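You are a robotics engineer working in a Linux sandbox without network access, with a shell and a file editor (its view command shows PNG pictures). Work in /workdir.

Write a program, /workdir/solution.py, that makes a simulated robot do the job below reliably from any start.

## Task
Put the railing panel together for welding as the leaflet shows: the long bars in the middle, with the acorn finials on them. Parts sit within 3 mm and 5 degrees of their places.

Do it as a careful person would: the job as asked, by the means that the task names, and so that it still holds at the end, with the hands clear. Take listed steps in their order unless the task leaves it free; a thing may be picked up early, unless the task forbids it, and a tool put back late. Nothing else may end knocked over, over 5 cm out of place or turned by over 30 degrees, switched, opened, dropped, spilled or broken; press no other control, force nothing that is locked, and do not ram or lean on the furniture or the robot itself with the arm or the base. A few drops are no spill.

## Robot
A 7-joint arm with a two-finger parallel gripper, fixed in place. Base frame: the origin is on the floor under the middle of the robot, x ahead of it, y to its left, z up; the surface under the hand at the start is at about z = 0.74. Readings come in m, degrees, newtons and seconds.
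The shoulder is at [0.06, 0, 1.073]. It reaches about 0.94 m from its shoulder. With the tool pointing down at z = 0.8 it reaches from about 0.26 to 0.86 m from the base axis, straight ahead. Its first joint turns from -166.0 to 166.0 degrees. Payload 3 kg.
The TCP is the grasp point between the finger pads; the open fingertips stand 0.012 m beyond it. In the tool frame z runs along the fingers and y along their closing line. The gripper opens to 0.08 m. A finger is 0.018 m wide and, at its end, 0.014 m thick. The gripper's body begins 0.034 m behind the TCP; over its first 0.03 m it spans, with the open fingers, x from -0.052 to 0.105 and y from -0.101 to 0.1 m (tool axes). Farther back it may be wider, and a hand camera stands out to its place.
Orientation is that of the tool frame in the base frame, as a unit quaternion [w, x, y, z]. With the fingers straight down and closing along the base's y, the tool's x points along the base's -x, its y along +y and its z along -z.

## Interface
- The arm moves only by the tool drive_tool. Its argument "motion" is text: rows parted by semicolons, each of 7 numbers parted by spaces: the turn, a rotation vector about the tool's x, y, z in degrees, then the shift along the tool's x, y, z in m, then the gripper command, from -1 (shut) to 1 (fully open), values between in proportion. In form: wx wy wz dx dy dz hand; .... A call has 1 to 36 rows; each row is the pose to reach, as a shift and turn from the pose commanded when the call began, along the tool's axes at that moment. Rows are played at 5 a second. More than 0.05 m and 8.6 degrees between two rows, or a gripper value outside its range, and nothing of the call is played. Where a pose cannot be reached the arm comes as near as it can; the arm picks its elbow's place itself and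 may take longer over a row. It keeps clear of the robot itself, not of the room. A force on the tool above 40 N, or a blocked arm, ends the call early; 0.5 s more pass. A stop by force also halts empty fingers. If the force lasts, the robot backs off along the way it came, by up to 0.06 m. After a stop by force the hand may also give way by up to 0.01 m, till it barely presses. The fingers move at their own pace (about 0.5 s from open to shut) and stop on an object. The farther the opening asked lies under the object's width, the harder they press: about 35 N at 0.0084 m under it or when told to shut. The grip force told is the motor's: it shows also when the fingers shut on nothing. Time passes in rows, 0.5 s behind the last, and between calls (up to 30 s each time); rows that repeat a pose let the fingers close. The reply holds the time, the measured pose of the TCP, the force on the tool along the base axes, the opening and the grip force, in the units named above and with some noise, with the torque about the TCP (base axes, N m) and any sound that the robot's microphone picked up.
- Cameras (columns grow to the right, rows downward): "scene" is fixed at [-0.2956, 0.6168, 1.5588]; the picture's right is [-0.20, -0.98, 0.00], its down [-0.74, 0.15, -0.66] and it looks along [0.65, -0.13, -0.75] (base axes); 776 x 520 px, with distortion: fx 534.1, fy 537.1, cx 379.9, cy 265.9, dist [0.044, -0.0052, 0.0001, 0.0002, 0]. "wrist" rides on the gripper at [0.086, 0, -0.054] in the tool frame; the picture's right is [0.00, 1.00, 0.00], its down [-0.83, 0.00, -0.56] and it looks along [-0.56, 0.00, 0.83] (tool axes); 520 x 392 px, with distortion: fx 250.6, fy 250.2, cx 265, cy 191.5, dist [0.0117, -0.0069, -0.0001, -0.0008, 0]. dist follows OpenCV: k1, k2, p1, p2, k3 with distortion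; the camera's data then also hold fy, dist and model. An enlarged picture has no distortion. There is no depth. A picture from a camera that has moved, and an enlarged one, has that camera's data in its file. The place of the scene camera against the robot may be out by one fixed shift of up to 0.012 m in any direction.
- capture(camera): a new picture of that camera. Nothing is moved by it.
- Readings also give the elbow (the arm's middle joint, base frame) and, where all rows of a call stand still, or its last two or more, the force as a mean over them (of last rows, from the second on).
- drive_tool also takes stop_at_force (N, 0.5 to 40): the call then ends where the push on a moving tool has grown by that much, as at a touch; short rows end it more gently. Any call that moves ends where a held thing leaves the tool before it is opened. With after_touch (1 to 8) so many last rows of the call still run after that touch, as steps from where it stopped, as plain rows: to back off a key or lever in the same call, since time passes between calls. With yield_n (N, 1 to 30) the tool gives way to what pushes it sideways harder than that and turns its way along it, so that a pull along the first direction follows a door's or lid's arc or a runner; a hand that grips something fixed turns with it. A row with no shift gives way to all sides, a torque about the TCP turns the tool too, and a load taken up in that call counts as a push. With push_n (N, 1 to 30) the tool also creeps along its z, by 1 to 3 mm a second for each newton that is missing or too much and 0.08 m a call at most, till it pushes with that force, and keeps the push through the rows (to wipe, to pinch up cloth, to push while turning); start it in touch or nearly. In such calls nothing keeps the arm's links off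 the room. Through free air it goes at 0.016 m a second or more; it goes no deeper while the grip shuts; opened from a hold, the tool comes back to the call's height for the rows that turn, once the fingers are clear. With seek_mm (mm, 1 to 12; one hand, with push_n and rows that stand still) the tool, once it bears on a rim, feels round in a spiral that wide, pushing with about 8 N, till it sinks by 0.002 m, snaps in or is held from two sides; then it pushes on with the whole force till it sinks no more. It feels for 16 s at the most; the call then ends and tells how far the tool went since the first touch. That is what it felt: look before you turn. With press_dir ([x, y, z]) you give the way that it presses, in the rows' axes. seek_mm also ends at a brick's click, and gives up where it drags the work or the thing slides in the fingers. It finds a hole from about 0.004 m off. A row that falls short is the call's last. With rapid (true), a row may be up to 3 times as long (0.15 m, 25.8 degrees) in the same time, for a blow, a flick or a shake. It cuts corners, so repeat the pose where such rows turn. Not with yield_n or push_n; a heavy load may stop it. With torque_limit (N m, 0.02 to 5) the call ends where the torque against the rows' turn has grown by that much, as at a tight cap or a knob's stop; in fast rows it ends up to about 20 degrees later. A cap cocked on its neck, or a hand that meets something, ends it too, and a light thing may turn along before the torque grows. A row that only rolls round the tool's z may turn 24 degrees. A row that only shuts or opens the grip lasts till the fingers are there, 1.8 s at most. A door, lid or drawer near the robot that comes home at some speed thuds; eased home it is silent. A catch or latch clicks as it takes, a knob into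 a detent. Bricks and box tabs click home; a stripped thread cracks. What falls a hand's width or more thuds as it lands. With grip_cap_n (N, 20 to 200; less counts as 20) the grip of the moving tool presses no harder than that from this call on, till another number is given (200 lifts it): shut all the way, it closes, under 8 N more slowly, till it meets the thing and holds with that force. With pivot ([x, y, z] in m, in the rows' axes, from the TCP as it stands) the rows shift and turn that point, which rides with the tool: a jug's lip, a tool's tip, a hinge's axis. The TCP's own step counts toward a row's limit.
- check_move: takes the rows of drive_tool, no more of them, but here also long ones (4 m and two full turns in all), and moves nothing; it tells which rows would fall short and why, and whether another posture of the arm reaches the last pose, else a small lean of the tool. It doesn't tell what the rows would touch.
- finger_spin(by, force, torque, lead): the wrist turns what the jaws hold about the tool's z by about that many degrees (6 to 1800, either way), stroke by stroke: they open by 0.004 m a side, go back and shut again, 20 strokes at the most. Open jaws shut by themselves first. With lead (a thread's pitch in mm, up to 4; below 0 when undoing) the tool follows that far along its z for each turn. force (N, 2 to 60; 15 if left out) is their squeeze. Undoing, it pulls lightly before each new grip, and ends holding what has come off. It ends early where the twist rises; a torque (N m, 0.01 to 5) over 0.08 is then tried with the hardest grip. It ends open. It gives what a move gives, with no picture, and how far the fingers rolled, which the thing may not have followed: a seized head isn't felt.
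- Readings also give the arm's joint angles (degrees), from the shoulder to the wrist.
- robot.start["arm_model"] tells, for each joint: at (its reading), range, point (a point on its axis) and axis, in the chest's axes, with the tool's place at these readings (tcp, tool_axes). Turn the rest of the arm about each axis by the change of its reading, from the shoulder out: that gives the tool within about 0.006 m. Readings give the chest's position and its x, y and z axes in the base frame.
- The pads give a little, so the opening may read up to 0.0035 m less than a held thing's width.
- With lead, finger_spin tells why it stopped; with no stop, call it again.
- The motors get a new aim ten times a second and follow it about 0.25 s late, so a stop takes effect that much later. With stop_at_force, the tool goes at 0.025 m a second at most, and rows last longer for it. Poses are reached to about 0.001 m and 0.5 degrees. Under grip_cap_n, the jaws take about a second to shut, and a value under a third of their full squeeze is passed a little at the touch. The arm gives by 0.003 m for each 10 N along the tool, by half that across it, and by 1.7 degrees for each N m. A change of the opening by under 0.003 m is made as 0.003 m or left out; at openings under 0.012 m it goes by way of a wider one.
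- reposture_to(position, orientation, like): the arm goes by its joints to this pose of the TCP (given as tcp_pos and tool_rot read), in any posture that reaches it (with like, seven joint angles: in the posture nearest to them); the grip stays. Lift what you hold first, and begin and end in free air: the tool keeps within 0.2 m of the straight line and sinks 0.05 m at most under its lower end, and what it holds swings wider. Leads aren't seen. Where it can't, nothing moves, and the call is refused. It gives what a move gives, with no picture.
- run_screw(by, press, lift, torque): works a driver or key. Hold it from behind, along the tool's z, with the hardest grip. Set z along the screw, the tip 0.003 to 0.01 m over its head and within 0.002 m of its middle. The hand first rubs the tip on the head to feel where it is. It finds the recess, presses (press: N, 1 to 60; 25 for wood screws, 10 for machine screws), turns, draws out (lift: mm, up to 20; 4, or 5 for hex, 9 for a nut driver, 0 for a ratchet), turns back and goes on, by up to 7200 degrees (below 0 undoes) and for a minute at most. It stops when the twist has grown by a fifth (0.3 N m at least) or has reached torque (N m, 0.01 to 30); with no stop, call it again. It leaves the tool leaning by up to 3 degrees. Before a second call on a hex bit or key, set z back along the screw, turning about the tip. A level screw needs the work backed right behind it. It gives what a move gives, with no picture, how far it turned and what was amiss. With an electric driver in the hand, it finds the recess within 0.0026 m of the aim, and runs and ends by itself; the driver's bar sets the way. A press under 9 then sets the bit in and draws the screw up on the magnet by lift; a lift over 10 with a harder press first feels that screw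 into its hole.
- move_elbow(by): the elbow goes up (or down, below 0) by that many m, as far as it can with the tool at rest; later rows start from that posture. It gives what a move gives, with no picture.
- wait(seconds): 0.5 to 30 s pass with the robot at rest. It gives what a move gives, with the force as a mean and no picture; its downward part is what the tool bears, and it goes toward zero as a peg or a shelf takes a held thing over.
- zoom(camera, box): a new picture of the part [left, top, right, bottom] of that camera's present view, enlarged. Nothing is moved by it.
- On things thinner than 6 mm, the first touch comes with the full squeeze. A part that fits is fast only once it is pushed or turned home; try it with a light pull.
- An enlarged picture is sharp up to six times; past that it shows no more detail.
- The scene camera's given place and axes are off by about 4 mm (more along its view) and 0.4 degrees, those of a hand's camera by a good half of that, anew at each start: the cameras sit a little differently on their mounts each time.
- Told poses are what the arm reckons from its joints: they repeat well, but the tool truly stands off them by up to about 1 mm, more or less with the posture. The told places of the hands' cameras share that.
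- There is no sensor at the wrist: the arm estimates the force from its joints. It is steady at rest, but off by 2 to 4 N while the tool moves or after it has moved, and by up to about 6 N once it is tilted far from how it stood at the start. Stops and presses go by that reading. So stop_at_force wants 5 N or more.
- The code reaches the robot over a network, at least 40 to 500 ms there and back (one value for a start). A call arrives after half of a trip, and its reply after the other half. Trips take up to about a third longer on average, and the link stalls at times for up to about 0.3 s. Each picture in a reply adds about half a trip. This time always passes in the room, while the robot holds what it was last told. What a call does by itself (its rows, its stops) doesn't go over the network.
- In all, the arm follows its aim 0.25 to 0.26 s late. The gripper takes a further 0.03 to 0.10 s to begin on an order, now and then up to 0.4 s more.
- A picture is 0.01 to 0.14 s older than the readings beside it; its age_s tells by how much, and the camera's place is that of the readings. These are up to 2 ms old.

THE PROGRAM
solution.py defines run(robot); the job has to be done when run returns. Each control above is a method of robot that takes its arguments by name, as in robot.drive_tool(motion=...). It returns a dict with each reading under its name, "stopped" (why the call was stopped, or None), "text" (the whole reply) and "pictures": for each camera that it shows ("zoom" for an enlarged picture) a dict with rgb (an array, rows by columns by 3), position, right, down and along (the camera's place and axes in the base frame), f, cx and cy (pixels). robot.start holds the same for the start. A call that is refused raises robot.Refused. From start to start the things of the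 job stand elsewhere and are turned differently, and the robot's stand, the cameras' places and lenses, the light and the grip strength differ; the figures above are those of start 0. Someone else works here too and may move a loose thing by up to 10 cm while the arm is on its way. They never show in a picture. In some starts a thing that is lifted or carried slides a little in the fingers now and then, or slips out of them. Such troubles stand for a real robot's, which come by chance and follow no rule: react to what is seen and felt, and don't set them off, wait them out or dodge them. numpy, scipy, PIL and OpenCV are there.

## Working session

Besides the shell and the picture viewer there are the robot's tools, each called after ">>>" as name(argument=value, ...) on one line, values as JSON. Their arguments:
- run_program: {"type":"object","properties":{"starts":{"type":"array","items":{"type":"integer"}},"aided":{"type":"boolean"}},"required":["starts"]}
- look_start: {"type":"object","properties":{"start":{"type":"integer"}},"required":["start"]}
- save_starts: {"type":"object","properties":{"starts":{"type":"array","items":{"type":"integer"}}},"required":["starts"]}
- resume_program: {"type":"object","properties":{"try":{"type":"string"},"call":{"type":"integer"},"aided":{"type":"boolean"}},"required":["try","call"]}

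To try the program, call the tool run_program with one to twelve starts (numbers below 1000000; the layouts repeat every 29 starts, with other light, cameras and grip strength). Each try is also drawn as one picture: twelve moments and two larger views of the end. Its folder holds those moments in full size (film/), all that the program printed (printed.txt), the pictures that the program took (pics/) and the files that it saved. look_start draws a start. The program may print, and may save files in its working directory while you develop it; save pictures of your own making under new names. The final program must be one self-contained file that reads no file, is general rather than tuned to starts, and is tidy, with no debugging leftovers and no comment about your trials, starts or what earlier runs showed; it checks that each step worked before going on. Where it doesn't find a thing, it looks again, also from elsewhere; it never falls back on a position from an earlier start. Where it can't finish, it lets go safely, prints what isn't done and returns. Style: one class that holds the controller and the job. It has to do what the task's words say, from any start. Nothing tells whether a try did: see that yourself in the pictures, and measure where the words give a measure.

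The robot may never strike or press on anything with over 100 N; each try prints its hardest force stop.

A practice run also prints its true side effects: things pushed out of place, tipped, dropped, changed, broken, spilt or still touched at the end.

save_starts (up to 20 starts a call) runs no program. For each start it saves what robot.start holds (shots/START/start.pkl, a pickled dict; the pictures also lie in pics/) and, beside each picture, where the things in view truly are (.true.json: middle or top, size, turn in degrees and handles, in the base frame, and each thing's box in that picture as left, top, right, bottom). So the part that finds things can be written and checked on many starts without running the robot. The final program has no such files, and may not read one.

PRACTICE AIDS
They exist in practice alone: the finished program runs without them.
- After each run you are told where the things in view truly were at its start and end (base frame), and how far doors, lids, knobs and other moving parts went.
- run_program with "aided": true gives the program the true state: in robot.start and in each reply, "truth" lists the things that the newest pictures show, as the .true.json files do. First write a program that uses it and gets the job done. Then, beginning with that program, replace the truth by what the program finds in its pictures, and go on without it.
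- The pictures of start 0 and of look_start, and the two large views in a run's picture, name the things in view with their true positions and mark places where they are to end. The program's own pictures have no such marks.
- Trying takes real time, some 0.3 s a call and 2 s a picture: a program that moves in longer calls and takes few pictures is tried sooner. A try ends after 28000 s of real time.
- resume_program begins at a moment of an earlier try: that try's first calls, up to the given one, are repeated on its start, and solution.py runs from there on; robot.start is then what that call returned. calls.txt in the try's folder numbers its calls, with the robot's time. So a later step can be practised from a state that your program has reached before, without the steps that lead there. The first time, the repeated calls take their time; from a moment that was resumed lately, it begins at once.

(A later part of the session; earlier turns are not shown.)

```bash
cd /workdir && cat src/plan.py
```

```text
def slot(kind, x, foot, guides=(), fall=0.0, care=400):
    """A place in the panel: along the base, and the height of the part's underside.

    With it go the bars that guide the part, how far it may slide down them by itself, and what each metre of that costs."""
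    axes = ON_EDGE if kind == "ring" else np.eye(3)
    centre = np.array([x, 0, foot + np.abs(axes[2]) @ SHAPES[kind].half])
    return Record(kind=kind, centre=centre, axes=axes, guides=guides, fall=fall, care=care,
                  entry=max((BAR_TOPS[k] for k in guides), default=BASE_TOP) - foot)


BASE_TOP, BAR_FOOT = 0.036, 0.008
BARS = ["short bar", "long bar", "long bar", "short bar"]
BAR_TOPS = [BAR_FOOT + 2 * SHAPES[kind].half[2] for kind in BARS]
OVER_BASE = loose_shape([box([-0.13, -0.018, BASE_TOP], [0.13, 0.018, 0.25])])
SLOTS = [*(slot(BARS[k], HOLES[k], BAR_FOOT) for k in (1, 2, 0, 3)),
         *(slot("sleeve", HOLES[k], BASE_TOP, [k], 0.066, 150) for k in range(4)),
         slot("rail", 0, 0.061, range(4), 0.076, 250),
         *(slot("ring", HOLES[k] + PITCH / 2, 0.076, [k, k + 1], 0.018) for k in (1, 0, 2)),
         slot("rail", 0, 0.124, range(4), 0.022),
         *(slot("ball finial", HOLES[k], BAR_TOPS[k] - 0.015, [k]) for k in (0, 3)),
         *(slot("acorn finial", HOLES[k], BAR_TOPS[k] - 0.015, [k]) for k in (1, 2))]


def hold(p, axes, width, cost):
    """A way to hold a part: the tool's pose in the part's axes."""
    return Record(p=np.array(p, float), axes=axes, width=width, cost=cost)


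def leaning_holds(heights, width, leans, backs, cost=0.0):
    """Holds across a part's axis: (height on the axis, cost) pairs, leans of the tool, and distances kept short of the axis."""
    return [hold(UP * z - back * pointing(0, lean)[:, 2], pointing(0, lean), width, cost + extra + abs(lean) / 15 + back / 0.005)
            for (z, extra), lean, back in itertools.product(heights, leans, backs)]


def face_hold(height, width, cost, along=0.0, lean=0):
    """A hold by the faces of a part that stands on its edge, at a height over its middle."""
    return hold([along, height, 0], ON_EDGE.T @ pointing(0, lean), width, cost)


def least_height(axes, opening):
    """How far over the table the TCP must stay for the hand to clear it."""
    return max(0.0025 - lowest(np.zeros(3), axes, finger_boxes(opening, opening)), 0.003 - lowest(np.zeros(3), axes, PALM))


def lying_holds(kind, station, width):
    """Holds for a round part on its side, with the hand low and leaning: across it at a station on its axis, or by its ends."""
    rest, holds = lying(kind, 0), []
    for heading, at, span in ((0, station, width), (180, station, width), (90, 0, 2 * rest.shape.half[2])):
        for pitch in (0, 25, 40, 50, 55):
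            axes = pointing(heading, pitch)
            p = at * rest.axes[:, 2] * [1, 1, 0] + (least_height(axes, span) + 0.0005 - rest.p[2]) * (UP - level(heading) / 3)
            holds.append(hold(p @ rest.axes, rest.axes.T @ axes, span, 8 + pitch / 20))
    return holds


LEANS = (0, 15, -15, 30, -30, 45, -45, -60, 90)
HOLDS = {
    "long bar": leaning_holds([(0.076, 0)], 0.016, LEANS[:-1], (0, 0.013)) + leaning_holds([(0, 0)], 0.016, [90], [0.007]),
    "short bar": leaning_holds([(0.062, 0)], 0.016, LEANS[:-1], (0, 0.013)) + leaning_holds([(0, 0)], 0.016, [90], [0.007]),
    "sleeve": leaning_holds([(0.004, 0)], 0.025, (*LEANS, 54), (0, 0.003, 0.007)) + lying_holds("sleeve", 0, 0.025),
    "ball finial": leaning_holds([(-0.0055, 0), (-0.012, 0.1)], 0.024, LEANS, (0, 0.003, 0.007)) + lying_holds("ball finial", -0.012, 0.024),
    "acorn finial": leaning_holds([(-0.0065, 0), (-0.013, 0.1)], 0.024, LEANS, (0, 0.003, 0.007)) + lying_holds("acorn finial", -0.013, 0.024),
    "rail": [hold([x, 0, z], pointing(0, lean), 0.03, abs(lean) / 10 + abs(x) / 0.01 + extra)
             for x, lean in [*itertools.product((0, -0.033, 0.033), (0, 15, -15)), (0, 30), (0, -30)]
             for z, extra in ((0.0072, 0), (0.01, 2.5))]
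            + [face_hold(0.017, 0.015, abs(lean) / 10 + abs(x) / 0.01, x, lean) for x in (0, -0.033, 0.033) for lean in (0, 20, -20)],
    "ring": [*(face_hold(height, 0.02, cost + 50 * abs(x), x) for height, cost in ((0.021, 0), (0.0265, 4), (0.03, 7)) for x in (0, -0.013, 0.013)),
             hold([-0.003, 0, 0.013], pointing(0, 57), 0.048, 5),
             *leaning_holds([(0, 0)], 0.048, (0, 30, 45, 60, 90, -60, -45, -30), [0.008], 1)],
}
# Turns about the vertical and about the tool's x that the closing fingers make good, with their costs.
SKEWS = [(turn(UP * np.radians(yaw)), turn([np.radians(roll), 0, 0]), cost)
         for yaw, roll, cost in ((0, 0, 0), (0, 7, 5), (0, -7, 5), (18, 0, 6.5), (-18, 0, 6.5), (0, 13, 7.5), (0, -13, 7.5))]
# Margins that the hand keeps from other things, with their costs.
MARGINS = ((0.012, 0.0), (0.006, 1.0), (0.003, 2.5), (0.0015, 4.0))
# How much wider than a part the fingers open for it, as a rule and in a tight spot.
GAPE, TIGHT_GAPE = 0.016, 0.007


def alike(body):
    """All the attitudes in which a part is the same as in its own."""
    step = {"rail": 180, "ring": 5}.get(body.kind, 15)
    ends = [np.eye(3)] if "finial" in body.kind else [np.eye(3), np.diag([1.0, -1.0, -1.0])]
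    return [body.axes @ turn(UP * np.radians(a)) @ end for a in range(0, 360, step) for end in ends]


def strain(p, axes):
    """How awkward a tool pose is for the arm; infinite if it is out of reach."""
    if axes[2, 2] > -0.45 or abs(axes[2, 1]) > 0.62:
        return np.inf
    arm, tilt = posture(p, axes), angle_between(axes[:, 2], -UP)
    spin = max(abs(arm.spin), abs(wrap(attitude(axes)[0] - bearing(p) - 225)))
    if not (0.27 < arm.stretch < 0.709 and spin < 156 and 14 < arm.bend < 135 and arm.twist < 100 and radius_of(arm.wrist) > 0.19):
        return np.inf
    return (max(arm.stretch - 0.69, 0) / 0.015 + max(spin - 110, 0) / 60 + max(30 - arm.bend, 0) / 10 + arm.twist / 90
            + tilt / 25 + (tilt / 35) ** 2 + 10 * abs(axes[2, 1]))


def rise_needed(p, axes, openings, margin, points, floor):
    """How far the hand and arm must rise from a pose to keep a margin from the points and to clear the table."""
    fingers, palm = finger_boxes(*openings, margin), grown(PALM, margin)
    frames = [(p, axes, np.vstack([fingers, palm])), *arm_frames(p, axes, margin + 0.004)]
    return max(-headroom(frames, points), floor + least_height(axes, openings[1]) - p[2])


def clear_of(part, p, axes, opening):
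    """Whether the hand can go straight up from a part without touching it."""
    return headroom([(p, axes, np.vstack([finger_boxes(opening, opening), grown(PALM, 0.002)]))], tops([part])) >= 0


def cheapest(options, judge, limit):
    """The best of (cost, option) pairs below a limit, where judging one gives (further cost, result)."""
    best = (limit, None)
    for cost, option in sorted(options, key=lambda pair: pair[0]):
        if cost >= best[0]:
            break
        extra, result = judge(option, best[0] - cost)
        if cost + extra < best[0]:
            best = (cost + extra, result)
    return best if best[1] else (np.inf, None)


def plan_pick(part, grip, points, floor, limit):
    """The best tool pose and opening with which to take a part with a hold."""
    upright = part.shape.solids[0].round and abs(part.axes[2, 2]) > 0.9
    poses = [(extra, (part.p + axes @ grip.p, yaw @ axes @ grip.axes @ roll)) for axes in alike(part) if abs((axes @ grip.axes)[2, 1]) < 0.15
             for yaw, roll, extra in (SKEWS[:1] if upright else SKEWS) if extra < limit]

    def judge(pose, _):
        for gape, (margin, cost) in zip((GAPE, GAPE, GAPE, TIGHT_GAPE), MARGINS):
            opening = grip.width + gape
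            if rise_needed(*pose, (opening, opening), margin, points, floor) <= 0:
                return (cost * GAPE / gape, (*pose, opening)) if clear_of(part, *pose, opening) else (np.inf, None)
        return np.inf, None

    return cheapest([(extra + strain(*pose), pose) for extra, pose in poses], judge, limit)


def plan_release(goal, grip, points, floor, limit, now=None):
    """The best tool pose, coming from the axes `now`, at which a held part is at its goal; with the height at which to let go."""
    poses = [(goal.body.p + axes @ grip.p, axes @ grip.axes) for axes in alike(goal.body)]
    openings = (grip.width, grip.width + GAPE)

    def judge(pose, _):
        best = (np.inf, None)
        for margin, cost in reversed(MARGINS):
            rise = max(rise_needed(*pose, openings, margin, points, floor), 0)
            if rise > goal.fall + 1e-6:
                break
            if cost + rise * goal.care < best[0]:
                best = (cost + rise * goal.care, Record(p=pose[0], axes=pose[1], margin=margin, rise=rise))
        return best if best[1] and clear_of(goal.body, *pose, openings[1]) else (np.inf, None)

    return cheapest([(strain(p, axes) + (0 if now is None else turn_between(now, axes) / 200), (p, axes))
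                     for p, axes in poses if abs(axes[2, 1]) < 0.07 or goal.body.kind == "rail"], judge, limit)


def plan_move(parts, goal, bodies, floor):
    """The best way to take one of some like parts, from among all the bodies, and bring it to a goal; with its cost."""
    def around(p, without):
        return tops([body for body in neighbours(p, bodies, 0.4) if body is not without])

    near_goal, near_parts = around(goal.body.p, parts[0] if len(parts) == 1 else None), [around(part.p, part) for part in parts]

    def judge(grip, limit):
        release_cost, release = plan_release(goal, grip, near_goal, floor, limit)
        best = (np.inf, None)
        for part, points in zip(parts, near_parts) if release else ():
            cost, pick = plan_pick(part, grip, points, floor, min(limit, best[0]) - release_cost)
            if pick:
                best = (cost + release_cost, Record(part=part, grip=grip, pick=pick, release=release))
        return best

    return cheapest([(grip.cost, grip) for grip in HOLDS[parts[0].kind]], judge, 60)


def is_long(body):
    return body.shape.half.max() > 0.05


def centre_line(body):
    return body.p + np.outer(np.linspace(-1, 1, 7), long_axis(body) * body.shape.half.max())


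def comfort(body, points, base, table):
    """The least free room around a part on the table, and how well it lies there for the hand."""
    line = centre_line(body)
    rooms = np.minimum(np.linalg.norm(points[:, :2] - line[:, None, :2], axis=2).min(axis=1), table_inset(table, line))
    ease = np.minimum(rooms, 0.09).mean() + 0.5 * min(distance(base, body.p), 0.2) - max(abs(radius_of(body.p) - 0.57) - 0.15, 0)
    if is_long(body):
        ease -= 2 * max(radius_of(body.p) - 0.1 * abs(long_axis(body) @ level(bearing(body.p))) - 0.73, 0)
    return rooms.min(), ease


def slid(part, p, axes, shift, yaw):
    """A pose that goes along with a part which is shifted and turned about its middle."""
    spin = turn(UP * np.radians(yaw))
    return part.p + shift + spin @ (p - part.p), spin @ axes


def slides(part, others, base, table):
    """Shifts and turns of a part on the table, each with the free shares of it that make the part lie better, and their gains."""
    points, along = tops(neighbours(part.p, others, 0.5)), heading_of(long_axis(part))
    present, walls = comfort(part, points, base, table)[1], points * [1, 1, 0] + part.p[2] * UP
    least_inset = min(table_inset(table, centre_line(part)).min() - 0.006, 0.03)
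    least_gap = min(distance(part, walls).min() - 0.002, 0.003)
    ways = [level(along + way) for way in np.arange(0, 360, 22.5)]
    turning = itertools.product([np.zeros(3), *(0.1 * way for way in ways[::2])], (50, -50) if is_long(part) else ())
    for shift, yaw in [*((0.2 * way, 0) for way in ways), *turning]:
        gains = {0.0: 0.005}
        for t in np.linspace(0.1, 1, 10):
            body = moved(part, *slid(part, part.p, part.axes, t * shift, t * yaw))
            if clashes(body, others) or distance(body, walls).min() < least_gap or table_inset(table, centre_line(body)).min() < least_inset:
                break
            gain = comfort(body, points, base, table)[1] - present - t * (0.15 * np.linalg.norm(shift) + abs(yaw) / 2000)
            if gain > max(gains.values()):
                gains[t] = gain
        if len(gains) > 1:
            yield shift, yaw, list(gains.items())[1:]


def touch(p, axes, opening, squeeze=None, run_up=0.0, dip=0.0, worth=0.0):
    """A way to take hold for a push: the pose and opening to come down with, and what follows there."""
    return Record(p=p, axes=axes, opening=opening, squeeze=opening if squeeze is None else squeeze, run_up=run_up, dip=dip, worth=worth)


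def fingertips(axes, opening):
    """The corners of the fingertips, from the TCP."""
    return finger_boxes(opening, opening)[::len(FINGER), CORNERS, range(3)].reshape(-1, 3) @ axes.T


def shoves(part, own, way, base, floor):
    """Ways to set the fingertips behind a part, to push it along a heading."""
    ahead = level(way)
    slant = abs(ahead @ long_axis(part))
    if is_long(part) and 0.2 < slant < 0.95:
        return
    broadside = is_long(part) and slant < 0.5
    rear = part.p + ahead * ((own - part.p) @ ahead).min()
    headings = np.append(way + np.arange(0, 360, 90), heading_of(base.axes[:, 1]) + np.array([0, 180]))
    for heading, pitch in itertools.product(headings, (0, 15, -15, 26, -26, 33, -33, 42, 52)):
        axes, opening = pointing(heading, pitch), 0.05 * (broadside and abs(ahead @ level(heading)) > 0.99)
        tips = fingertips(axes, opening)
        p = rear - ahead * ((tips @ ahead).max() + 0.008)
        yield touch(np.append(p[:2], floor + 0.003 - tips[:, 2].min()), axes, opening, run_up=0.008)


def hooks(part):
    """Ways to dip the corners of the fingertips into two holes of a rail that lies flat, to draw it over the table."""
    if part.kind != "rail" or abs(part.axes[2, 2]) < 0.99:
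        return
    opening = PITCH - FINGER[0, 1, 1]
    for station, about, pitch in itertools.product((0, -PITCH, PITCH), (90, 270), (20, 26, 31, 36)):
        for axes in (pointing(heading_of(long_axis(part)) + about, way * pitch) for way in (1, -1)):
            tips = fingertips(axes, opening)
            corner = tips[tips[:, 2] < tips[:, 2].min() + 1e-6].mean(axis=0)
            yield touch(part.p + station * long_axis(part) + 0.011 * UP - corner, axes, opening, dip=0.007)


def drags(part, own):
    """Ways to take a long part between the fingertips, anywhere along it, to draw it over the table."""
    along = long_axis(part)
    if not is_long(part) or abs(along[2]) > 0.3:
        return
    opening = np.ptp(own @ level(heading_of(along) + 90)) + TIGHT_GAPE
    for station, about, pitch, depth in itertools.product(np.linspace(-0.9, 0.9, 7), (0, 180), (0, 25, -25), (0.004, 0.001)):
        axes = pointing(heading_of(along) + about, pitch)
        p = part.p + along * station * part.shape.half.max() - UP * (depth + lowest(np.zeros(3), axes, FINGER))
        yield touch(p, axes, opening, squeeze=0.0, worth=0.01 + depth - 0.005 * abs(station))


def plan_push(part, others, base, table):
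    """The best way to slide a part over the table to where it lies better."""
    points, own, pushes = tops(neighbours(part.p, others, 0.5)), tops([part]), []
    grasps = [*drags(part, own), *hooks(part)]
    for shift, yaw, gains in slides(part, others, base, table):
        for start in [*grasps, *(() if yaw else shoves(part, own, heading_of(shift), base, table.z))]:
            worst = strain(start.p, start.axes)
            for t, gain in gains if worst < np.inf else ():
                push = Record(**vars(start), shift=t * shift + start.run_up * unit(shift), yaw=t * yaw)
                worst = max(worst, strain(*slid(part, push.p, push.axes, push.shift, push.yaw)))
                pushes.append((worst - 200 * (gain + push.worth), push))

    def judge(push, _):
        push.path = [slid(part, push.p, push.axes, t * push.shift, t * push.yaw) for t in np.linspace(0.125, 1, 8)]
        stations = [((push.p, push.axes), np.vstack([points, own])), *((pose, points) for pose in push.path)]
        free = all(rise_needed(*pose, (push.opening,) * 2, 0.002, near, table.z) <= 0 for pose, near in stations)
        return (0, push) if free else (np.inf, None)

    return cheapest(pushes, judge, 40)[1]
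```

```bash
cd /workdir && sed -n 1,340p src/main.py
```

```text
class Setback(Exception):
    """A step did not work, and the table has to be looked over before the next attempt."""


class PanelBuilder:
    """Drives the arm and builds the railing panel."""

    TABLE_HEIGHT = 0.74
    SMALL_PARTS = ("sleeve", "ring", "ball finial", "acorn finial")
    # Where successive attempts at a place aim: mm along and across the panel.
    AIMS = ((0, 0), (0, 0), (0, 1.2), (0, -1.2), (1.2, 0), (-1.2, 0))

    def __init__(self, robot):
        self.robot = robot
        self.read(robot.start)
        self.aim, self.opening = (self.p, self.axes), 0.08
        camera = robot.start["pictures"]["wrist"]
        self.lens = Record(eye=(camera["position"] - self.p) @ self.axes, f=camera["f"], centre=np.array([camera["cx"], camera["cy"]]),
                           axes=self.axes.T @ np.column_stack([camera[name] for name in ("right", "down", "along")]),
                           size=np.array(camera["rgb"].shape[1::-1]))
        self.mount, self.floor = np.zeros(6), self.TABLE_HEIGHT
        self.table = self.base = self.load = None
        self.fixtures, self.loose, self.placed = [], [], []
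        self.surveys = self.setbacks = 0
        self.mishap = self.p

    # Moving

    def read(self, reply):
        w, x, y, z = reply["tool_rot"]
        self.p, self.axes = np.array(reply["tcp_pos"]), Rotation.from_quat([x, y, z, w]).as_matrix()
        self.width, self.elbow, self.joints = reply["width"], np.array(reply["elbow"]), reply["joint angles"]

    def play(self, poses, step=0.04, **options):
        """Goes through poses in steps of at most the given length; false if a force ended that early."""
        rows, (p, axes) = [], self.aim
        for next_p, next_axes in poses:
            rotation = turn_vector(axes.T @ next_axes)
            count = int(max(np.linalg.norm(next_p - p) / step, turn_between(axes, next_axes) / 8.2)) + 1
            rows += [(p + (next_p - p) * t, axes @ turn(rotation * t)) for t in np.arange(1, count + 1) / count]
            p, axes = next_p, next_axes
        while rows:
            p, axes = self.aim
            count = 1
            while count < min(len(rows), 36) and turn_between(axes, rows[count][1]) < 165:
                count += 1
            batch, rows = rows[:count], rows[count:]
            numbers = [[*np.degrees(turn_vector(axes.T @ a)), *((q - p) @ axes), self.opening / 0.04 - 1] for q, a in batch]
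            reply = self.robot.drive_tool(motion="; ".join(" ".join(f"{n:.5f}" for n in row) for row in numbers), **options)
            self.read(reply)
            astray = np.linalg.norm(self.p - batch[-1][0]) > 0.012 or turn_between(self.axes, batch[-1][1]) > 4
            self.aim = (self.p, self.axes) if reply["stopped"] or astray else batch[-1]
            if self.load and (self.width < 0.008 or "left the tool" in str(reply["stopped"])):
                kind, self.load, self.mishap = self.load.kind, None, self.p
                raise Setback(f"the {kind} slipped out of the fingers")
            if reply["stopped"] or astray:
                return False
        return True

    def go(self, *poses, step=0.04):
        """Goes through poses in free air and comes to rest at the last, where the reckoned aim is trued by the readings."""
        if not self.play([*poses, poses[-1]], step):
            raise Setback("the arm was stopped on its way")
        p, axes = self.aim
        self.aim = (p + 0.25 * (self.p - p), turn(0.25 * turn_vector(self.axes @ axes.T)) @ axes)

    def feel(self, p, axes, force):
        """Creeps straight down to a pose from over it; false if it met something before."""
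        if self.play([(np.append(p[:2], self.aim[0][2] - 0.001), axes), (p, axes)], 0.005, stop_at_force=force):
            return True
        self.aim = (np.append(p[:2], self.p[2]), axes)
        return False

    def rise(self, height):
        self.go((self.aim[0] + height * UP, self.aim[1]), step=0.012)

    def set_opening(self, opening):
        self.opening = min(opening, 0.08)
        self.play([self.aim])

    def safe_height(self, p, axes, points):
        """The least height at which the arm, and what it holds, pass well over everything at a place."""
        margin, widest = 0.02, max(self.width, self.opening)
        frames = [(p, axes, np.vstack([finger_boxes(-2 * margin, widest + 2 * margin, margin) + [[0], [1]] * UP * 0.012, grown(PALM, margin)]))]
        if self.load:
            half = self.load.shape.half
            frames.append((p + axes @ self.load.p, axes @ self.load.axes, grown(np.array([[-half, half]]), margin)))
        over_table = self.floor + 0.035 - min(lowest(*frame) for frame in frames)
        return p[2] + max(over_table, -headroom(frames + arm_frames(p, axes, margin), points))

    def fly(self, p, axes):
        """Rises, swings round the robot over all that is in the way, and ends at a pose or as far above it as is safe."""
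        ends = [self.aim, (p, axes)]
        places = np.array([[bearing(q), radius_of(q)] for q, _ in ends])
        attitudes = np.array([attitude(a) for _, a in ends])
        attitudes[:, 0] = places[:, 0] + 225 + wrap(attitudes[:, 0] - places[:, 0] - 225)
        if abs(attitudes[1, 0] - attitudes[0, 0]) > 40:
            attitudes = np.array([attitudes[0], attitudes[0] * [1, 0, 0], attitudes[1] * [1, 0, 0], attitudes[1]])
        turned = np.append(0, np.cumsum(np.linalg.norm(np.diff(attitudes, axis=0), axis=1) + 1e-3))
        length = np.hypot(np.radians(places[1, 0] - places[0, 0]) * places[:, 1].max(), places[1, 1] - places[0, 1])
        points, route, needs = tops(self.obstacles()), [], []
        for t in np.linspace(0, 1, int(max(length / 0.03, turned[-1] / 7.5)) + 2):
            lean = pointing(*(np.interp(t * turned[-1], turned, column) for column in attitudes.T))
            q = polar(*(places[0] + t * (places[1] - places[0])), self.aim[0][2] + t * (p[2] - self.aim[0][2]))
            if 0 < t < 1:
                q = within_reach(np.append(q[:2], min(self.aim[0][2], p[2])) if self.load else q, lean)
            route.append((q, lean))
            needs.append(max(self.safe_height(q, lean, points), q[2]))
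        needs = ndimage.maximum_filter1d(needs, 3)
        heights = np.minimum(np.maximum.accumulate(needs), np.maximum.accumulate(needs[::-1])[::-1])
        self.go(*[(np.append(q[:2], z), lean) for (q, lean), z in zip(route[:1] + route, [heights[0], *heights])])
        if self.elbow[2] < posture(self.p, self.axes).elbow[2] - 0.02:
            self.read(self.robot.move_elbow(by=0.2))

    def travel(self, p, axes):
        """Flies over a pose whose way down is known to be free, and sinks to it."""
        self.fly(p, axes)
        if self.p[2] > p[2] + 0.003:
            self.go((p, axes), step=0.025)

    def withdraw(self):
        """Goes to a place high over the table."""
        self.fly(polar(bearing(self.p), 0.54, self.floor + 0.34), pointing(bearing(self.p) + 225))

    def unwind(self):
        """Brings the first and third joints back to their middle once they have drifted far against each other."""
        if abs(self.joints[2]) > 55:
            self.withdraw()
            x, y, z, w = Rotation.from_matrix(self.axes).as_quat()
            like = [bearing(self.p), self.joints[1] * np.cos(np.radians(self.joints[2])), 0.0, *self.joints[3:]]
            with contextlib.suppress(self.robot.Refused):
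                self.read(self.robot.reposture_to(position=self.p.tolist(), orientation=[w, x, y, z], like=like))
                self.aim = (self.p, self.axes)

    # What is known

    def seat(self, place):
        """The part as it sits at a place in the panel."""
        return thing(place.kind, self.base.p + self.base.axes @ place.centre, self.base.axes @ place.axes)

    def panel(self):
        return [self.base, *map(self.seat, self.placed)] if self.base else []

    def obstacles(self, without=None):
        return self.fixtures + self.panel() + [part for part in self.loose if part is not without]

    def held(self):
        """A list of the held part, where it is now; empty if there is none."""
        return [moved(self.load, self.p + self.axes @ self.load.p, self.axes @ self.load.axes)] if self.load else []

    def open_places(self):
        """The places that are still to be filled, in the leaflet's order."""
        return [place for place in SLOTS if not any(place is other for other in self.placed)]

    def missing(self, kind):
        """How many parts of a kind are neither in the panel, nor in the hand, nor known to lie about."""
        return sum(place.kind == kind for place in SLOTS) - sum(body.kind == kind for body in self.placed + self.loose + self.held())

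    def missing_bars(self):
        return [kind for kind in ("long bar", "short bar") if self.missing(kind) > 0]

    # Seeing

    def look(self, target=None, radius=0.0):
        """A wrist picture: the whole view, or enlarged to a radius around a target."""
        size = self.lens.size
        centre, half = size / 2, size / 2
        if target is not None:
            pixel, depth = project(self.lens, (target - self.p) @ self.axes)
            half = half * np.clip(radius * self.lens.f / depth / half[1], 1 / 6, 1)
            centre = np.clip(pixel, half, size - half)
        reply = self.robot.zoom(camera="wrist", box=[int(round(n)) for n in (*(centre - half), *(centre + half))])
        return wrist_view(reply["pictures"]["zoom"], self.mount, self.p, self.axes, self.width, self.held())

    def sweep(self):
        """Pictures of the whole table from above, taken from other places each time."""
        radius, offset = ((0.58, 0), (0.66, 11), (0.6, -6), (0.7, 5))[self.surveys % 4]
        self.surveys += 1
        first, views = bearing(self.base.p if self.base else self.p) + offset, []
        for way, rows in ((-1, slice(0, 50)), (1, slice(60, 170))):
            for angle in first + 22 * way * np.arange(way > 0, 6):
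                if abs(angle) > 120:
                    break
                self.unwind()
                self.fly(polar(angle, radius, self.floor + 0.33), pointing(angle + 270, 22))
                views.append(self.look())
                if (blueness(views[-1])[rows] > 0.3).mean() < 0.2:
                    break
        return views

    def examine(self, p, radius=0.07, across=None):
        """Two enlarged pictures of a place from above; from the two sides of a block, if one is given."""
        heading = bearing(p) + 270
        if across:
            heading = bearing(p) + 245 + wrap(heading_of(across.axes[:, 1]) - bearing(p) - 245, 180)
        axes, views = pointing(heading, 22), []
        for ahead, aside in ((0.01, 0.03), (-0.13, -0.03)):
            q = p + ahead * level(heading) + aside * (-1) ** self.surveys * level(heading + 90)
            self.fly(within_reach(polar(bearing(q), max(radius_of(q), 0.36), max(self.floor + 0.22, p[2] + 0.14)), axes), axes)
            views.append(self.look(p, radius))
        return views

    def find_base(self, views):
        """Finds the table, the leaflet and the base."""
        self.table = find_table(views, self.floor)
        self.fixtures = find_leaflet(views, self.table) + [body for body in self.fixtures if body.shape.tone == "wood"]
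        if self.base and self.refit_base(best_views(views, self.base.p)):
            return
        found = find_block("base", views, self.table, self.fixtures)
        if not found:
            raise Setback("the base is not to be seen")
        self.base = found[0]

    def refit_base(self, views, search=True):
        """Measures the base again where it was, and searches near there if need be; false if it is not found."""
        start = moved(self.base, np.append(self.base.p[:2], self.floor))
        base, share = fit(start, views, self.panel()[1:], [(d, 0.001) for d in FLAT] + [(UP, 0.0007)], [(UP, 0.12)], 0.005)
        if share < 0.6 and search:
            base, share = best_of([(base, share + 0.05), settle(start, views, self.panel()[1:], 0.008)])[0]
        if share > 0.5:
            self.base = base
        return share > 0.5

    def calibrate(self):
        """Finds how the wrist camera sits on its mount from pictures of the base in several attitudes."""
        views, middle = [], self.base.p + BASE_TOP * UP
        for heading, pitch in ((270, 30), (330, 0), (255, 0), (180, 0), (105, 0), (105, 30)):
            self.fly(middle + 0.21 * UP, pointing(bearing(middle) + heading, pitch))
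            views.append(self.look(middle, 0.12))
        mount, base, share = calibrate(moved(self.base, np.append(self.base.p[:2], self.floor)), views)
        if share < 0.55:
            raise Setback("the base does not look the same from all sides")
        self.mount, self.base, self.floor = mount, base, base.p[2]

    def find_bars(self, rack):
        """Notes the bars that stand in a rack."""
        others = [part for part in self.loose if not ("bar" in part.kind and part.axes[2, 2] > 0.9 and distance(rack, part.p) < 0.07)]
        self.loose = others + rack_bars(rack, "long bar")
        views = self.examine(rack.p + 0.14 * UP, 0.1, rack)
        self.loose = others
        self.loose += bars_in(rack, views, self.table, self.obstacles())

    def find_lying(self, kind, views):
        """Notes a rail or a bar that lies on the table, flat or propped on something; false if there is none."""
        rest, known = steady_rests(kind, self.floor)[0], self.obstacles()
        body, match, _ = spot_block(rest, views, self.table, known)
        if match < 0.3:
            return False
        close = self.examine(body.p, 0.17) + best_views(views, body.p, 2)
        clear = [telling(view, self.table, known) for view in close]
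        flat = moved(body, np.append(body.p[:2], rest.p[2]))

        def rated(part, share, doubt=0.0):
            return part, share + overlap(part, close, self.table, clear) - doubt

        guesses = [body, rolled(flat, 90)] if kind == "rail" else [body]
        part, merit = best_of(rated(*refind(guess, close, known, 0.012)) for guess in guesses)[0]
        if merit < 1.52:
            propped = find_propped(flat, close, known, (0, 0.012, 0.025, 0.04, 0.06, 0.08))
            part, merit = best_of([(part, merit), rated(*propped, 0.1)])[0]
        if found := merit + match > 1.6:
            self.loose.append(part)
        return found

    def study(self, p):
        """Looks closely at a place and notes the parts that are there; returns the pictures."""
        views = self.examine(p)
        for seed in places_near(p, 0.05, strange_places(views, self.table, self.obstacles())) + [p] * bool(self.missing_bars()):
            if not taken(seed, self.obstacles()):
                part, merit = identify(seed, views, self.table, self.obstacles(), [*self.SMALL_PARTS, *self.missing_bars()])
                if merit > 0.52:
                    self.loose.append(part)
        return views

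    def find_small_things(self, places):
        """Studies places in turn; what is seen there but is no part is noted as something to keep away from."""
        studies = []
        while places := [p for p in places if not taken(p, self.obstacles())]:
            nearest = min(places, key=lambda p: np.linalg.norm(p - self.p))
            studies.append((nearest, self.study(nearest)))
            places = [p for p in places if np.linalg.norm(p - nearest) > 0.025]
        for p, views in studies:
            seeds = places_near(p, 0.05, strange_places(views, self.table, self.obstacles()))
            self.fixtures += [thing("unknown", seed) for seed in seeds]

    def search_ledges(self, kind):
        """Looks for a small part on top of the panel, the rack and the tray, around where the last part was lost."""
        known = [body for body in self.obstacles() if body.kind != "unknown"]
        seeds = sorted((p for p in ledges(known) if not taken(p, known)), key=lambda p: np.linalg.norm((p - self.mishap)[:2]))[:70]
        while seeds:
            middle, views = seeds[0], self.examine(seeds[0])
            part, merit = best_of(identify(p, views, self.table, known, [kind]) for p in seeds if np.linalg.norm(p - middle) < 0.05)[0]
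            if merit > 0.58:
                self.fixtures = [body for body in self.fixtures if body.kind != "unknown" or distance(body, part.p) > 0.05]
                self.loose.append(part)
                return
            seeds = [p for p in seeds if np.linalg.norm(p - middle) >= 0.05]

    def find_large_things(self, views):
        """Notes the tray, the rack, the bars and the rails, and keeps the parts that have stayed where they were."""
        before, self.loose = self.loose, []
        for kind in ("tray", "rack"):
            others = [body for body in self.fixtures if body.kind != kind]
            if found := find_block(kind, views, self.table, others + self.panel()):
                self.fixtures = others + found
        self.loose = [part for part in before if still_there(part, views, self.table, self.obstacles() + before)]
        for rack in [body for body in self.fixtures if body.kind == "rack"]:
            if self.missing_bars():
                self.find_bars(rack)
        for kind in ("rail", "long bar", "short bar"):
            while self.missing(kind) > 0 and self.find_lying(kind, views):
                pass

    def check_panel(self):
        """Looks whether the part that was under way has got to its place, and whether the rings and finials are still at theirs."""
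        for place in self.open_places()[:1]:
            if self.missing(place.kind) > 0 and self.misfit(place)[0] < 3:
                self.placed.append(place)
        for place in [place for place in self.placed if self.missing(place.kind) < 0]:
            if self.misfit(place)[0] > 3:
                self.placed = [other for other in self.placed if other is not place]

    def survey(self):
        """Looks over the whole table and notes where everything is."""
        views = self.sweep()
        self.find_base(views)
        if not self.mount.any():
            self.calibrate()
            for view in views:
                mount_view(view, self.mount)
                view.fields.pop("table")
            self.find_base(views)
        earlier = [part.p for part in self.loose if part.kind in self.SMALL_PARTS]
        self.find_large_things(views)
        self.find_small_things(strange_places(views, self.table, self.obstacles()) + earlier)
        if self.missing_bars():
            self.find_small_things(strange_places(views, self.table, self.obstacles(), height=0.13))
        self.check_panel()
```

```bash
cd /workdir && sed -n 340,660p src/main.py
```

```text
        self.check_panel()

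    def measure_load(self, views):
        """Measures how the held part sits in the fingers; false if it cannot be made out."""
        views = [Record(**{**vars(view), "usable": view.frame}) for view in views]
        x, y, z = self.axes.T
        covers, (part,) = [views[0].hand, *self.panel()], self.held()
        best = (None, 0.0)
        for angles, enough in (((0,), 0.75), ((2, 5), 0.58), ((9, 14, 20, 30), 0.58), (range(36, 91, 6), 0.0)):
            for swivel in (turn(y * np.radians(angle)) for angle in np.union1d(angles, np.negative(angles))):
                guess = slide(moved(part, self.p + swivel @ (part.p - self.p), swivel @ part.axes), views, covers, [x, z], 0.008)[0]
                fitted = fit(guess, views, covers, [(x, 0.002), (z, 0.002), (y, 0.001)], [(y, 3), (x, 1), (z, 0.3)], 0.002)
                best = max(best, fitted, key=lambda pair: pair[1])
            if best[1] > enough:
                break
        part, share = best
        if measured := share > 0.53:
            self.load = moved(part, (part.p - self.p) @ self.axes, self.axes.T @ part.axes)
        return measured

    def locate(self, place, views):
        """Where pictures show a place, going by the base and by the tips of the bars that guide the part."""
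        found, shifts = self.refit_base(views, search=not place.guides), []
        for k in place.guides:
            bar = thing(BARS[k], self.base.p + self.base.axes @ [HOLES[k], 0, (BAR_FOOT + BAR_TOPS[k]) / 2])
            covers = [body for body in self.panel() + self.held() if np.linalg.norm(body.p - bar.p) > 0.001]
            tip = slide(tip_of(bar), views, covers, FLAT, 0.004)[0]
            tip, share = fit(tip, views, covers, [(d, 0.003) for d in FLAT] + [(UP, 0.0003)])
            if share > 0.55:
                shifts.append((tip.p - bar.p) * [1, 1, 0])
        if not found and len(shifts) < max(len(place.guides) / 2, 1):
            raise Setback("the base is not where it was")
        seat = self.seat(place)
        return moved(seat, seat.p + np.mean(shifts, axis=0)) if shifts and not (found and place.kind == "ring") else seat

    def misfit(self, place):
        """By how many tolerances pictures show a part off its place, infinite if they don't show it there; and the part."""
        seat = self.seat(place)
        views = self.examine(seat.p, seat.shape.reach + 0.02, self.base)
        covers = [self.base, *(self.seat(other) for other in self.placed if other is not place)]
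        turns = [(UP, 5)] if place.kind in ("ring", "rail") else [(d, 1) for d in FLAT]
        guesses = (seat, slide(seat, views, covers, FLAT, 0.008 if place.kind == "ring" else 0.003)[0])
        part, share = best_of(fit(guess, views, covers, [(d, 0.002) for d in FLAT] + [(UP, 0.001)], turns) for guess in guesses)[0]
        return max(np.linalg.norm(part.p - seat.p) / 0.003, turn_between(part.axes, seat.axes) / 5) if share > 0.45 else np.inf, part

    # Handling

    def pick(self, move):
        """Takes a part, looking at it and at the room around it on the way down."""
        part, others = move.part, self.obstacles(without=move.part)
        p, axes, self.opening = move.pick
        near = neighbours(part.p, others, 0.15)
        just_over = tops([part])[:, 2].max() + 0.007 - lowest(p, axes, finger_boxes(self.opening, self.opening))
        self.travel(p + 0.075 * UP, axes)
        for next_height in (just_over, 0):
            view = self.look()
            seen, share = refind(part, [view], near, 0.012)
            if share < 0.33 or share + overlap(seen, [view], self.table, [telling(view, self.table, others)]) < 1:
                if self.setbacks < 4:
                    raise Setback(f"the {part.kind} is not where it was")
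                seen = part
            if self.setbacks < 2 and places_near(p, 0.07, strange_places([view], self.table, others + [seen], outlined)):
                raise Setback(f"something new lies next to the {part.kind}")
            change = seen.axes @ part.axes.T
            p, axes, part = np.append((seen.p + change @ (p - part.p))[:2], p[2]), change @ axes, seen
            if next_height:
                self.go((p + 0.07 * UP, axes), (p + next_height * UP, axes), step=0.02)
        if not self.feel(p, axes, 9):
            if self.p[2] > p[2] + 0.002:
                raise Setback(f"the hand met something on its way to the {part.kind}")
            self.rise(0.001)
        self.set_opening(0.0)
        if abs(self.width + 0.0005 - move.grip.width) > 0.0045:
            raise Setback(f"the fingers did not close on the {part.kind}")
        self.loose = [other for other in self.loose if other is not move.part]
        self.load = moved(part, -move.grip.p @ move.grip.axes, move.grip.axes.T)
        self.rise(0.035)

    def way_down(self, goal):
        """How to let the held part go at a goal, as it sits in the fingers now; None if the hand has no room."""
        grip = hold(-self.load.p @ self.load.axes, self.load.axes.T, self.width + 0.0005, 0)
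        return plan_release(goal, grip, tops(neighbours(goal.body.p, self.obstacles(), 0.4)), self.floor, 60, self.axes)[1]

    def way_in(self, place, seat):
        release = self.way_down(Record(body=seat, fall=place.fall, care=place.care))
        if not release:
            raise Setback(f"the hand has no room to set the {place.kind} in")
        return release

    def beside_panel(self, p, gap):
        """A point to the side of the panel: on the hand's side, unless the table ends there."""
        across = self.base.axes[:, 1] * np.copysign(gap, (self.p - self.base.p) @ self.base.axes[:, 1])
        return max((p + across, p - across), key=lambda q: min(table_inset(self.table, q), 0.03))

    def line_up(self, place):
        """Brings the held part just over the way into its place; returns how to let it go there.

        The place is measured in the same pictures as the part, unless the part would hide it or the camera look level."""
        lift, seat = UP * (place.entry + 0.02), self.seat(place)
        mouth = seat.p + lift - UP * (np.abs(seat.axes[2]) @ seat.shape.half)
        release = self.way_in(place, seat)
        heading, pitch, _ = attitude(release.axes)
        in_sight = place.kind != "rail" and -32 < pitch < 22
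        if place.kind == "rail":
            self.fly(within_reach(self.beside_panel(release.p + lift + 0.08 * UP, 0.14), release.axes), release.axes)
            views = [self.look()]
            if not self.measure_load(views) or abs(self.held()[0].axes[2, 0]) > 0.25:
                raise Setback("the rail hangs askew in the fingers")
            seat = self.locate(place, views)
        elif np.linalg.norm((release.p - self.p)[:2]) > 0.1:
            self.fly(within_reach(self.beside_panel(release.p + lift, 0.09), release.axes), release.axes)
        if place.kind != "rail" and not in_sight:
            self.fly(release.p + lift - 0.032 * level(heading), pointing(heading, max(pitch, 15)))
            seat = self.locate(place, [self.look(), self.look(mouth - 0.02 * UP, 0.04)])
        for _ in range(4):
            self.travel(release.p + lift, release.axes)
            views = [self.look()] if place.kind == "rail" else [self.look(), self.look(mouth, 0.04)]
            if not self.measure_load(views):
                raise Setback(f"the {place.kind} sits askew in the fingers")
            if in_sight:
                seat = self.locate(place, views)
            release = self.way_in(place, seat)
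            if np.linalg.norm(release.p + lift - self.p) < 0.008 and turn_between(self.axes, release.axes) < 4:
                return release
        raise Setback(f"the {place.kind} does not hold still in the fingers")

    def insert(self, place):
        """Lowers the held part into its place as far as the hand has room, and lets it go."""
        for aim in self.AIMS:
            release = self.line_up(place)
            p, axes = release.p + self.base.axes @ [*aim, 0] / 1000, release.axes
            self.go((p + UP * (place.entry + 0.006), axes))
            mouth = self.load.p - axes[2] * (np.abs(place.axes[2]) @ self.load.shape.half)
            miss = (self.p - self.aim[0] + (self.axes - self.aim[1]) @ mouth) * [1, 1, 0]
            self.feel(p - miss + UP * (release.rise or -0.002), axes, 9)
            if place.kind == "rail":
                self.measure_load([self.look()])
            if self.p[2] < p[2] + release.rise + 0.005 and (place.kind != "rail" or abs(self.held()[0].axes[2, 0]) < 0.03):
                self.let_go()
                return
            self.rise(0.01)
        raise Setback(f"the {place.kind} does not go in")

    def let_go(self):
        """Eases the fingers so that they guide the part as it sinks, then opens them and draws them off."""
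        self.load, width = None, self.width
        self.set_opening(width + 0.0013)
        self.set_opening(width + GAPE)
        away = UP if abs(self.axes[2, 1]) < 0.3 else -self.axes[:, 2]
        self.go((self.aim[0] + 0.03 * away, self.aim[1]), step=0.012)

    def set_down(self, goal):
        """Puts the held part down on a free spot of the table; false if the hand can't hold it that way."""
        if not (release := self.way_down(goal)):
            return False
        self.travel(release.p + 0.05 * UP, release.axes)
        view = self.look()
        measured = self.measure_load([view])
        things = [q for q in strange_places([view], self.table, self.obstacles() + self.held(), outlined) if distance(goal.body, q) < 0.04]
        if not things:
            if not (release := self.way_down(goal)):
                return False
            self.travel(release.p + (0.02 if measured else 0.05) * UP, release.axes)
            self.feel(release.p + UP * (release.rise - 0.0005), release.axes, 7)
            if not measured or self.p[2] < release.p[2] + release.rise + 0.006:
                self.let_go()
                self.loose.append(goal.body)
                return True
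        self.fixtures += [thing("unknown", q) for q in things or [goal.body.p]]
        raise Setback(f"the spot for the {self.load.kind} is taken")

    def resting_places(self, part, rests=None, fall=0.003, choice=1):
        """Goals on free spots of the table where a part can be taken again with ease; so many for each way it can rest."""
        points = tops(self.obstacles(without=part))
        spots = [polar(bearing(self.base.p) + a, r, 0) for a in range(-80, 81, 4) for r in np.arange(0.44, 0.7, 0.03)]
        for rest in rests or steady_rests(part.kind, self.floor):
            for heading in (90, 270, 135, 45, 225, 315, 0, 180)[:1 if stands(rest) else 8]:
                rated = []
                for spot in spots:
                    body = moved(rest, rest.p + spot, turn(UP * np.radians(bearing(spot) + heading)) @ rest.axes)
                    room, ease = comfort(body, points, self.base, self.table)
                    if room > 0.045:
                        rated.append((body, ease - 0.1 * np.linalg.norm(body.p - part.p)))
                for body, _ in best_of(rated, choice):
                    yield Record(body=body, fall=fall, care=1000)

    def put_aside(self):
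        """Empties the hand on a free spot of the table: with the part at rest if that can be, else as it hangs."""
        for part in self.held():
            hanging = moved(part, UP * (self.floor - (part.shape.skin @ part.axes[2]).min()))
            if not any(map(self.set_down, itertools.chain(self.resting_places(part), self.resting_places(part, [hanging], 0.03)))):
                raise Setback(f"there is no spot to put the {part.kind} down")

    def push_clear(self, part):
        """Slides a part that can't be gripped to where it lies more freely; false if there is no way to."""
        if not (push := plan_push(part, self.obstacles(without=part), self.base, self.table)):
            return False
        self.opening = push.opening
        self.travel(push.p + 0.06 * UP, push.axes)
        if self.feel(push.p - push.dip * UP, push.axes, 9) or self.p[2] < push.p[2]:
            self.set_opening(push.squeeze)
            self.play([(np.append(p[:2], self.aim[0][2]), axes) for p, axes in push.path], 0.005, stop_at_force=14)
            self.set_opening(push.opening)
            self.go((self.aim[0] - push.run_up / 2 * unit(push.shift), self.aim[1]))
        self.rise(0.05)
        self.set_opening(0.06)
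        self.survey()
        return True

    def carry(self, part, goals):
        """Moves a part to the first of some goals on the table that the hand can bring it to; false if there is none."""
        for goal in goals:
            if move := plan_move([part], goal, self.obstacles(), self.floor)[1]:
                self.pick(move)
                if not self.set_down(goal):
                    self.put_aside()
                return True
        return False

    def restage(self, part, good_for=lambda body: True):
        """Moves a part to a spot that serves the purpose better; false if there is no way to.

        A rail that stands on its edge is let go so far atilt that it falls flat."""
        if part.kind != "rail" or abs(part.axes[2, 2]) > 0.5:
            return self.carry(part, (goal for goal in self.resting_places(part) if good_for(goal.body)))
        goals = self.resting_places(part, [rolled(standing("rail", self.floor), 55)], 0.015, 25)
        if carried := self.carry(part, sorted(goals, key=lambda goal: plan_move([part], goal, self.obstacles(), self.floor)[0])[:1]):
            self.survey()
        return carried

    def plan_for(self, parts, place, bodies):
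        """The best move of one of the parts to a place, with some of the allowed slide kept in hand; and its cost."""
        goal = Record(body=self.seat(place), fall=max(place.fall - 0.004, 0), care=place.care)
        return plan_move(parts, goal, bodies, self.floor)

    def make_room(self):
        """Before the bars go up, moves the parts that they would keep the hand from."""
        for part in [part for part in self.loose if "bar" not in part.kind and distance(self.base, part.p) < 0.16]:
            step = max(k for k, place in enumerate(SLOTS) if place.kind == part.kind)
            later = [*self.fixtures, self.base, *map(self.seat, SLOTS[:step])]
            nearer = moved(part, part.p + 0.008 * level(heading_of(self.base.p - part.p)))
            if not self.plan_for([nearer], SLOTS[step], later)[1]:
                self.restage(part, lambda body: self.plan_for([body], SLOTS[step], later)[1])

    def prepare(self, place):
        """The move that brings a part to a place; a part that lies badly, or another one in its way, is put aside first."""
        if self.setbacks == 2 and place.kind in self.SMALL_PARTS and not any(part.kind == place.kind for part in self.loose):
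            self.search_ledges(place.kind)
        for part in [part for part in self.loose if distance(thing("room", self.base.p, self.base.axes, OVER_BASE), tops([part])).min() < 0]:
            if any(part is other for other in self.loose) and not self.restage(part):
                self.push_clear(part)
        for _ in range(6):
            parts = sorted((part for part in self.loose if part.kind == place.kind), key=lambda part: radius_of(part.p))
            if not parts:
                raise Setback(f"no {place.kind} is to be seen")
            if move := self.plan_for(parts, place, self.obstacles())[1]:
                return move
            if not any(self.restage(part, lambda body: self.plan_for([body], place, self.obstacles(without=part))[1]) for part in parts):
                in_the_way = [other for part in parts for other in neighbours(part.p, self.loose, 0.06) if other.kind != place.kind]
                if not any(map(self.restage, in_the_way)) and not any(map(self.push_clear, parts)):
                    break
        raise Setback(f"the hand cannot get at the {place.kind}")

    def install(self, place):
        """Brings a part to its place and checks that it sits there; one that sits a little off is set in again."""
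        self.unwind()
        if not self.placed:
            self.make_room()
        move = self.prepare(place)
        for _ in range(3):
            self.pick(move)
            self.insert(place)
            self.placed.append(place)
            misfit, part = self.misfit(place)
            if misfit < 1:
                return
            self.placed.pop()
            if misfit == np.inf:
                raise Setback(f"the {place.kind} is not seen at its place")
            if not (move := self.plan_for([part], place, self.obstacles())[1]):
                break
        print(f"The {place.kind} sits a little off its place.")
        self.placed.append(place)

    def clear_hand(self):
        """Gets the hand away from where a step failed, and empties it."""
        if not self.load:
            self.set_opening(self.opening or max(self.width + TIGHT_GAPE, 0.03))
        self.rise(0.03)
        self.put_aside()

    def attempt(self, *steps):
        """Takes steps in turn; false if one of them met a setback."""
        try:
            for step in steps:
                step()
        except (Setback, self.robot.Refused) as setback:
            print(f"Setback: {setback}.")
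            self.setbacks += 1
            return False
        return True

    def assemble(self):
        while places := self.open_places():
            self.install(places[0])
            self.setbacks = 0

    def build(self):
        """Does the job, starting over with a fresh look after each setback, and leaves the hand empty and clear."""
        done = self.attempt(self.survey, self.assemble)
        while not done and self.setbacks < 8:
            done = self.attempt(self.clear_hand, self.survey, self.assemble)
        any(self.attempt(self.clear_hand, self.withdraw) for _ in range(3))
        if places := self.open_places():
            print("Not done:", ", ".join(place.kind for place in places))
```

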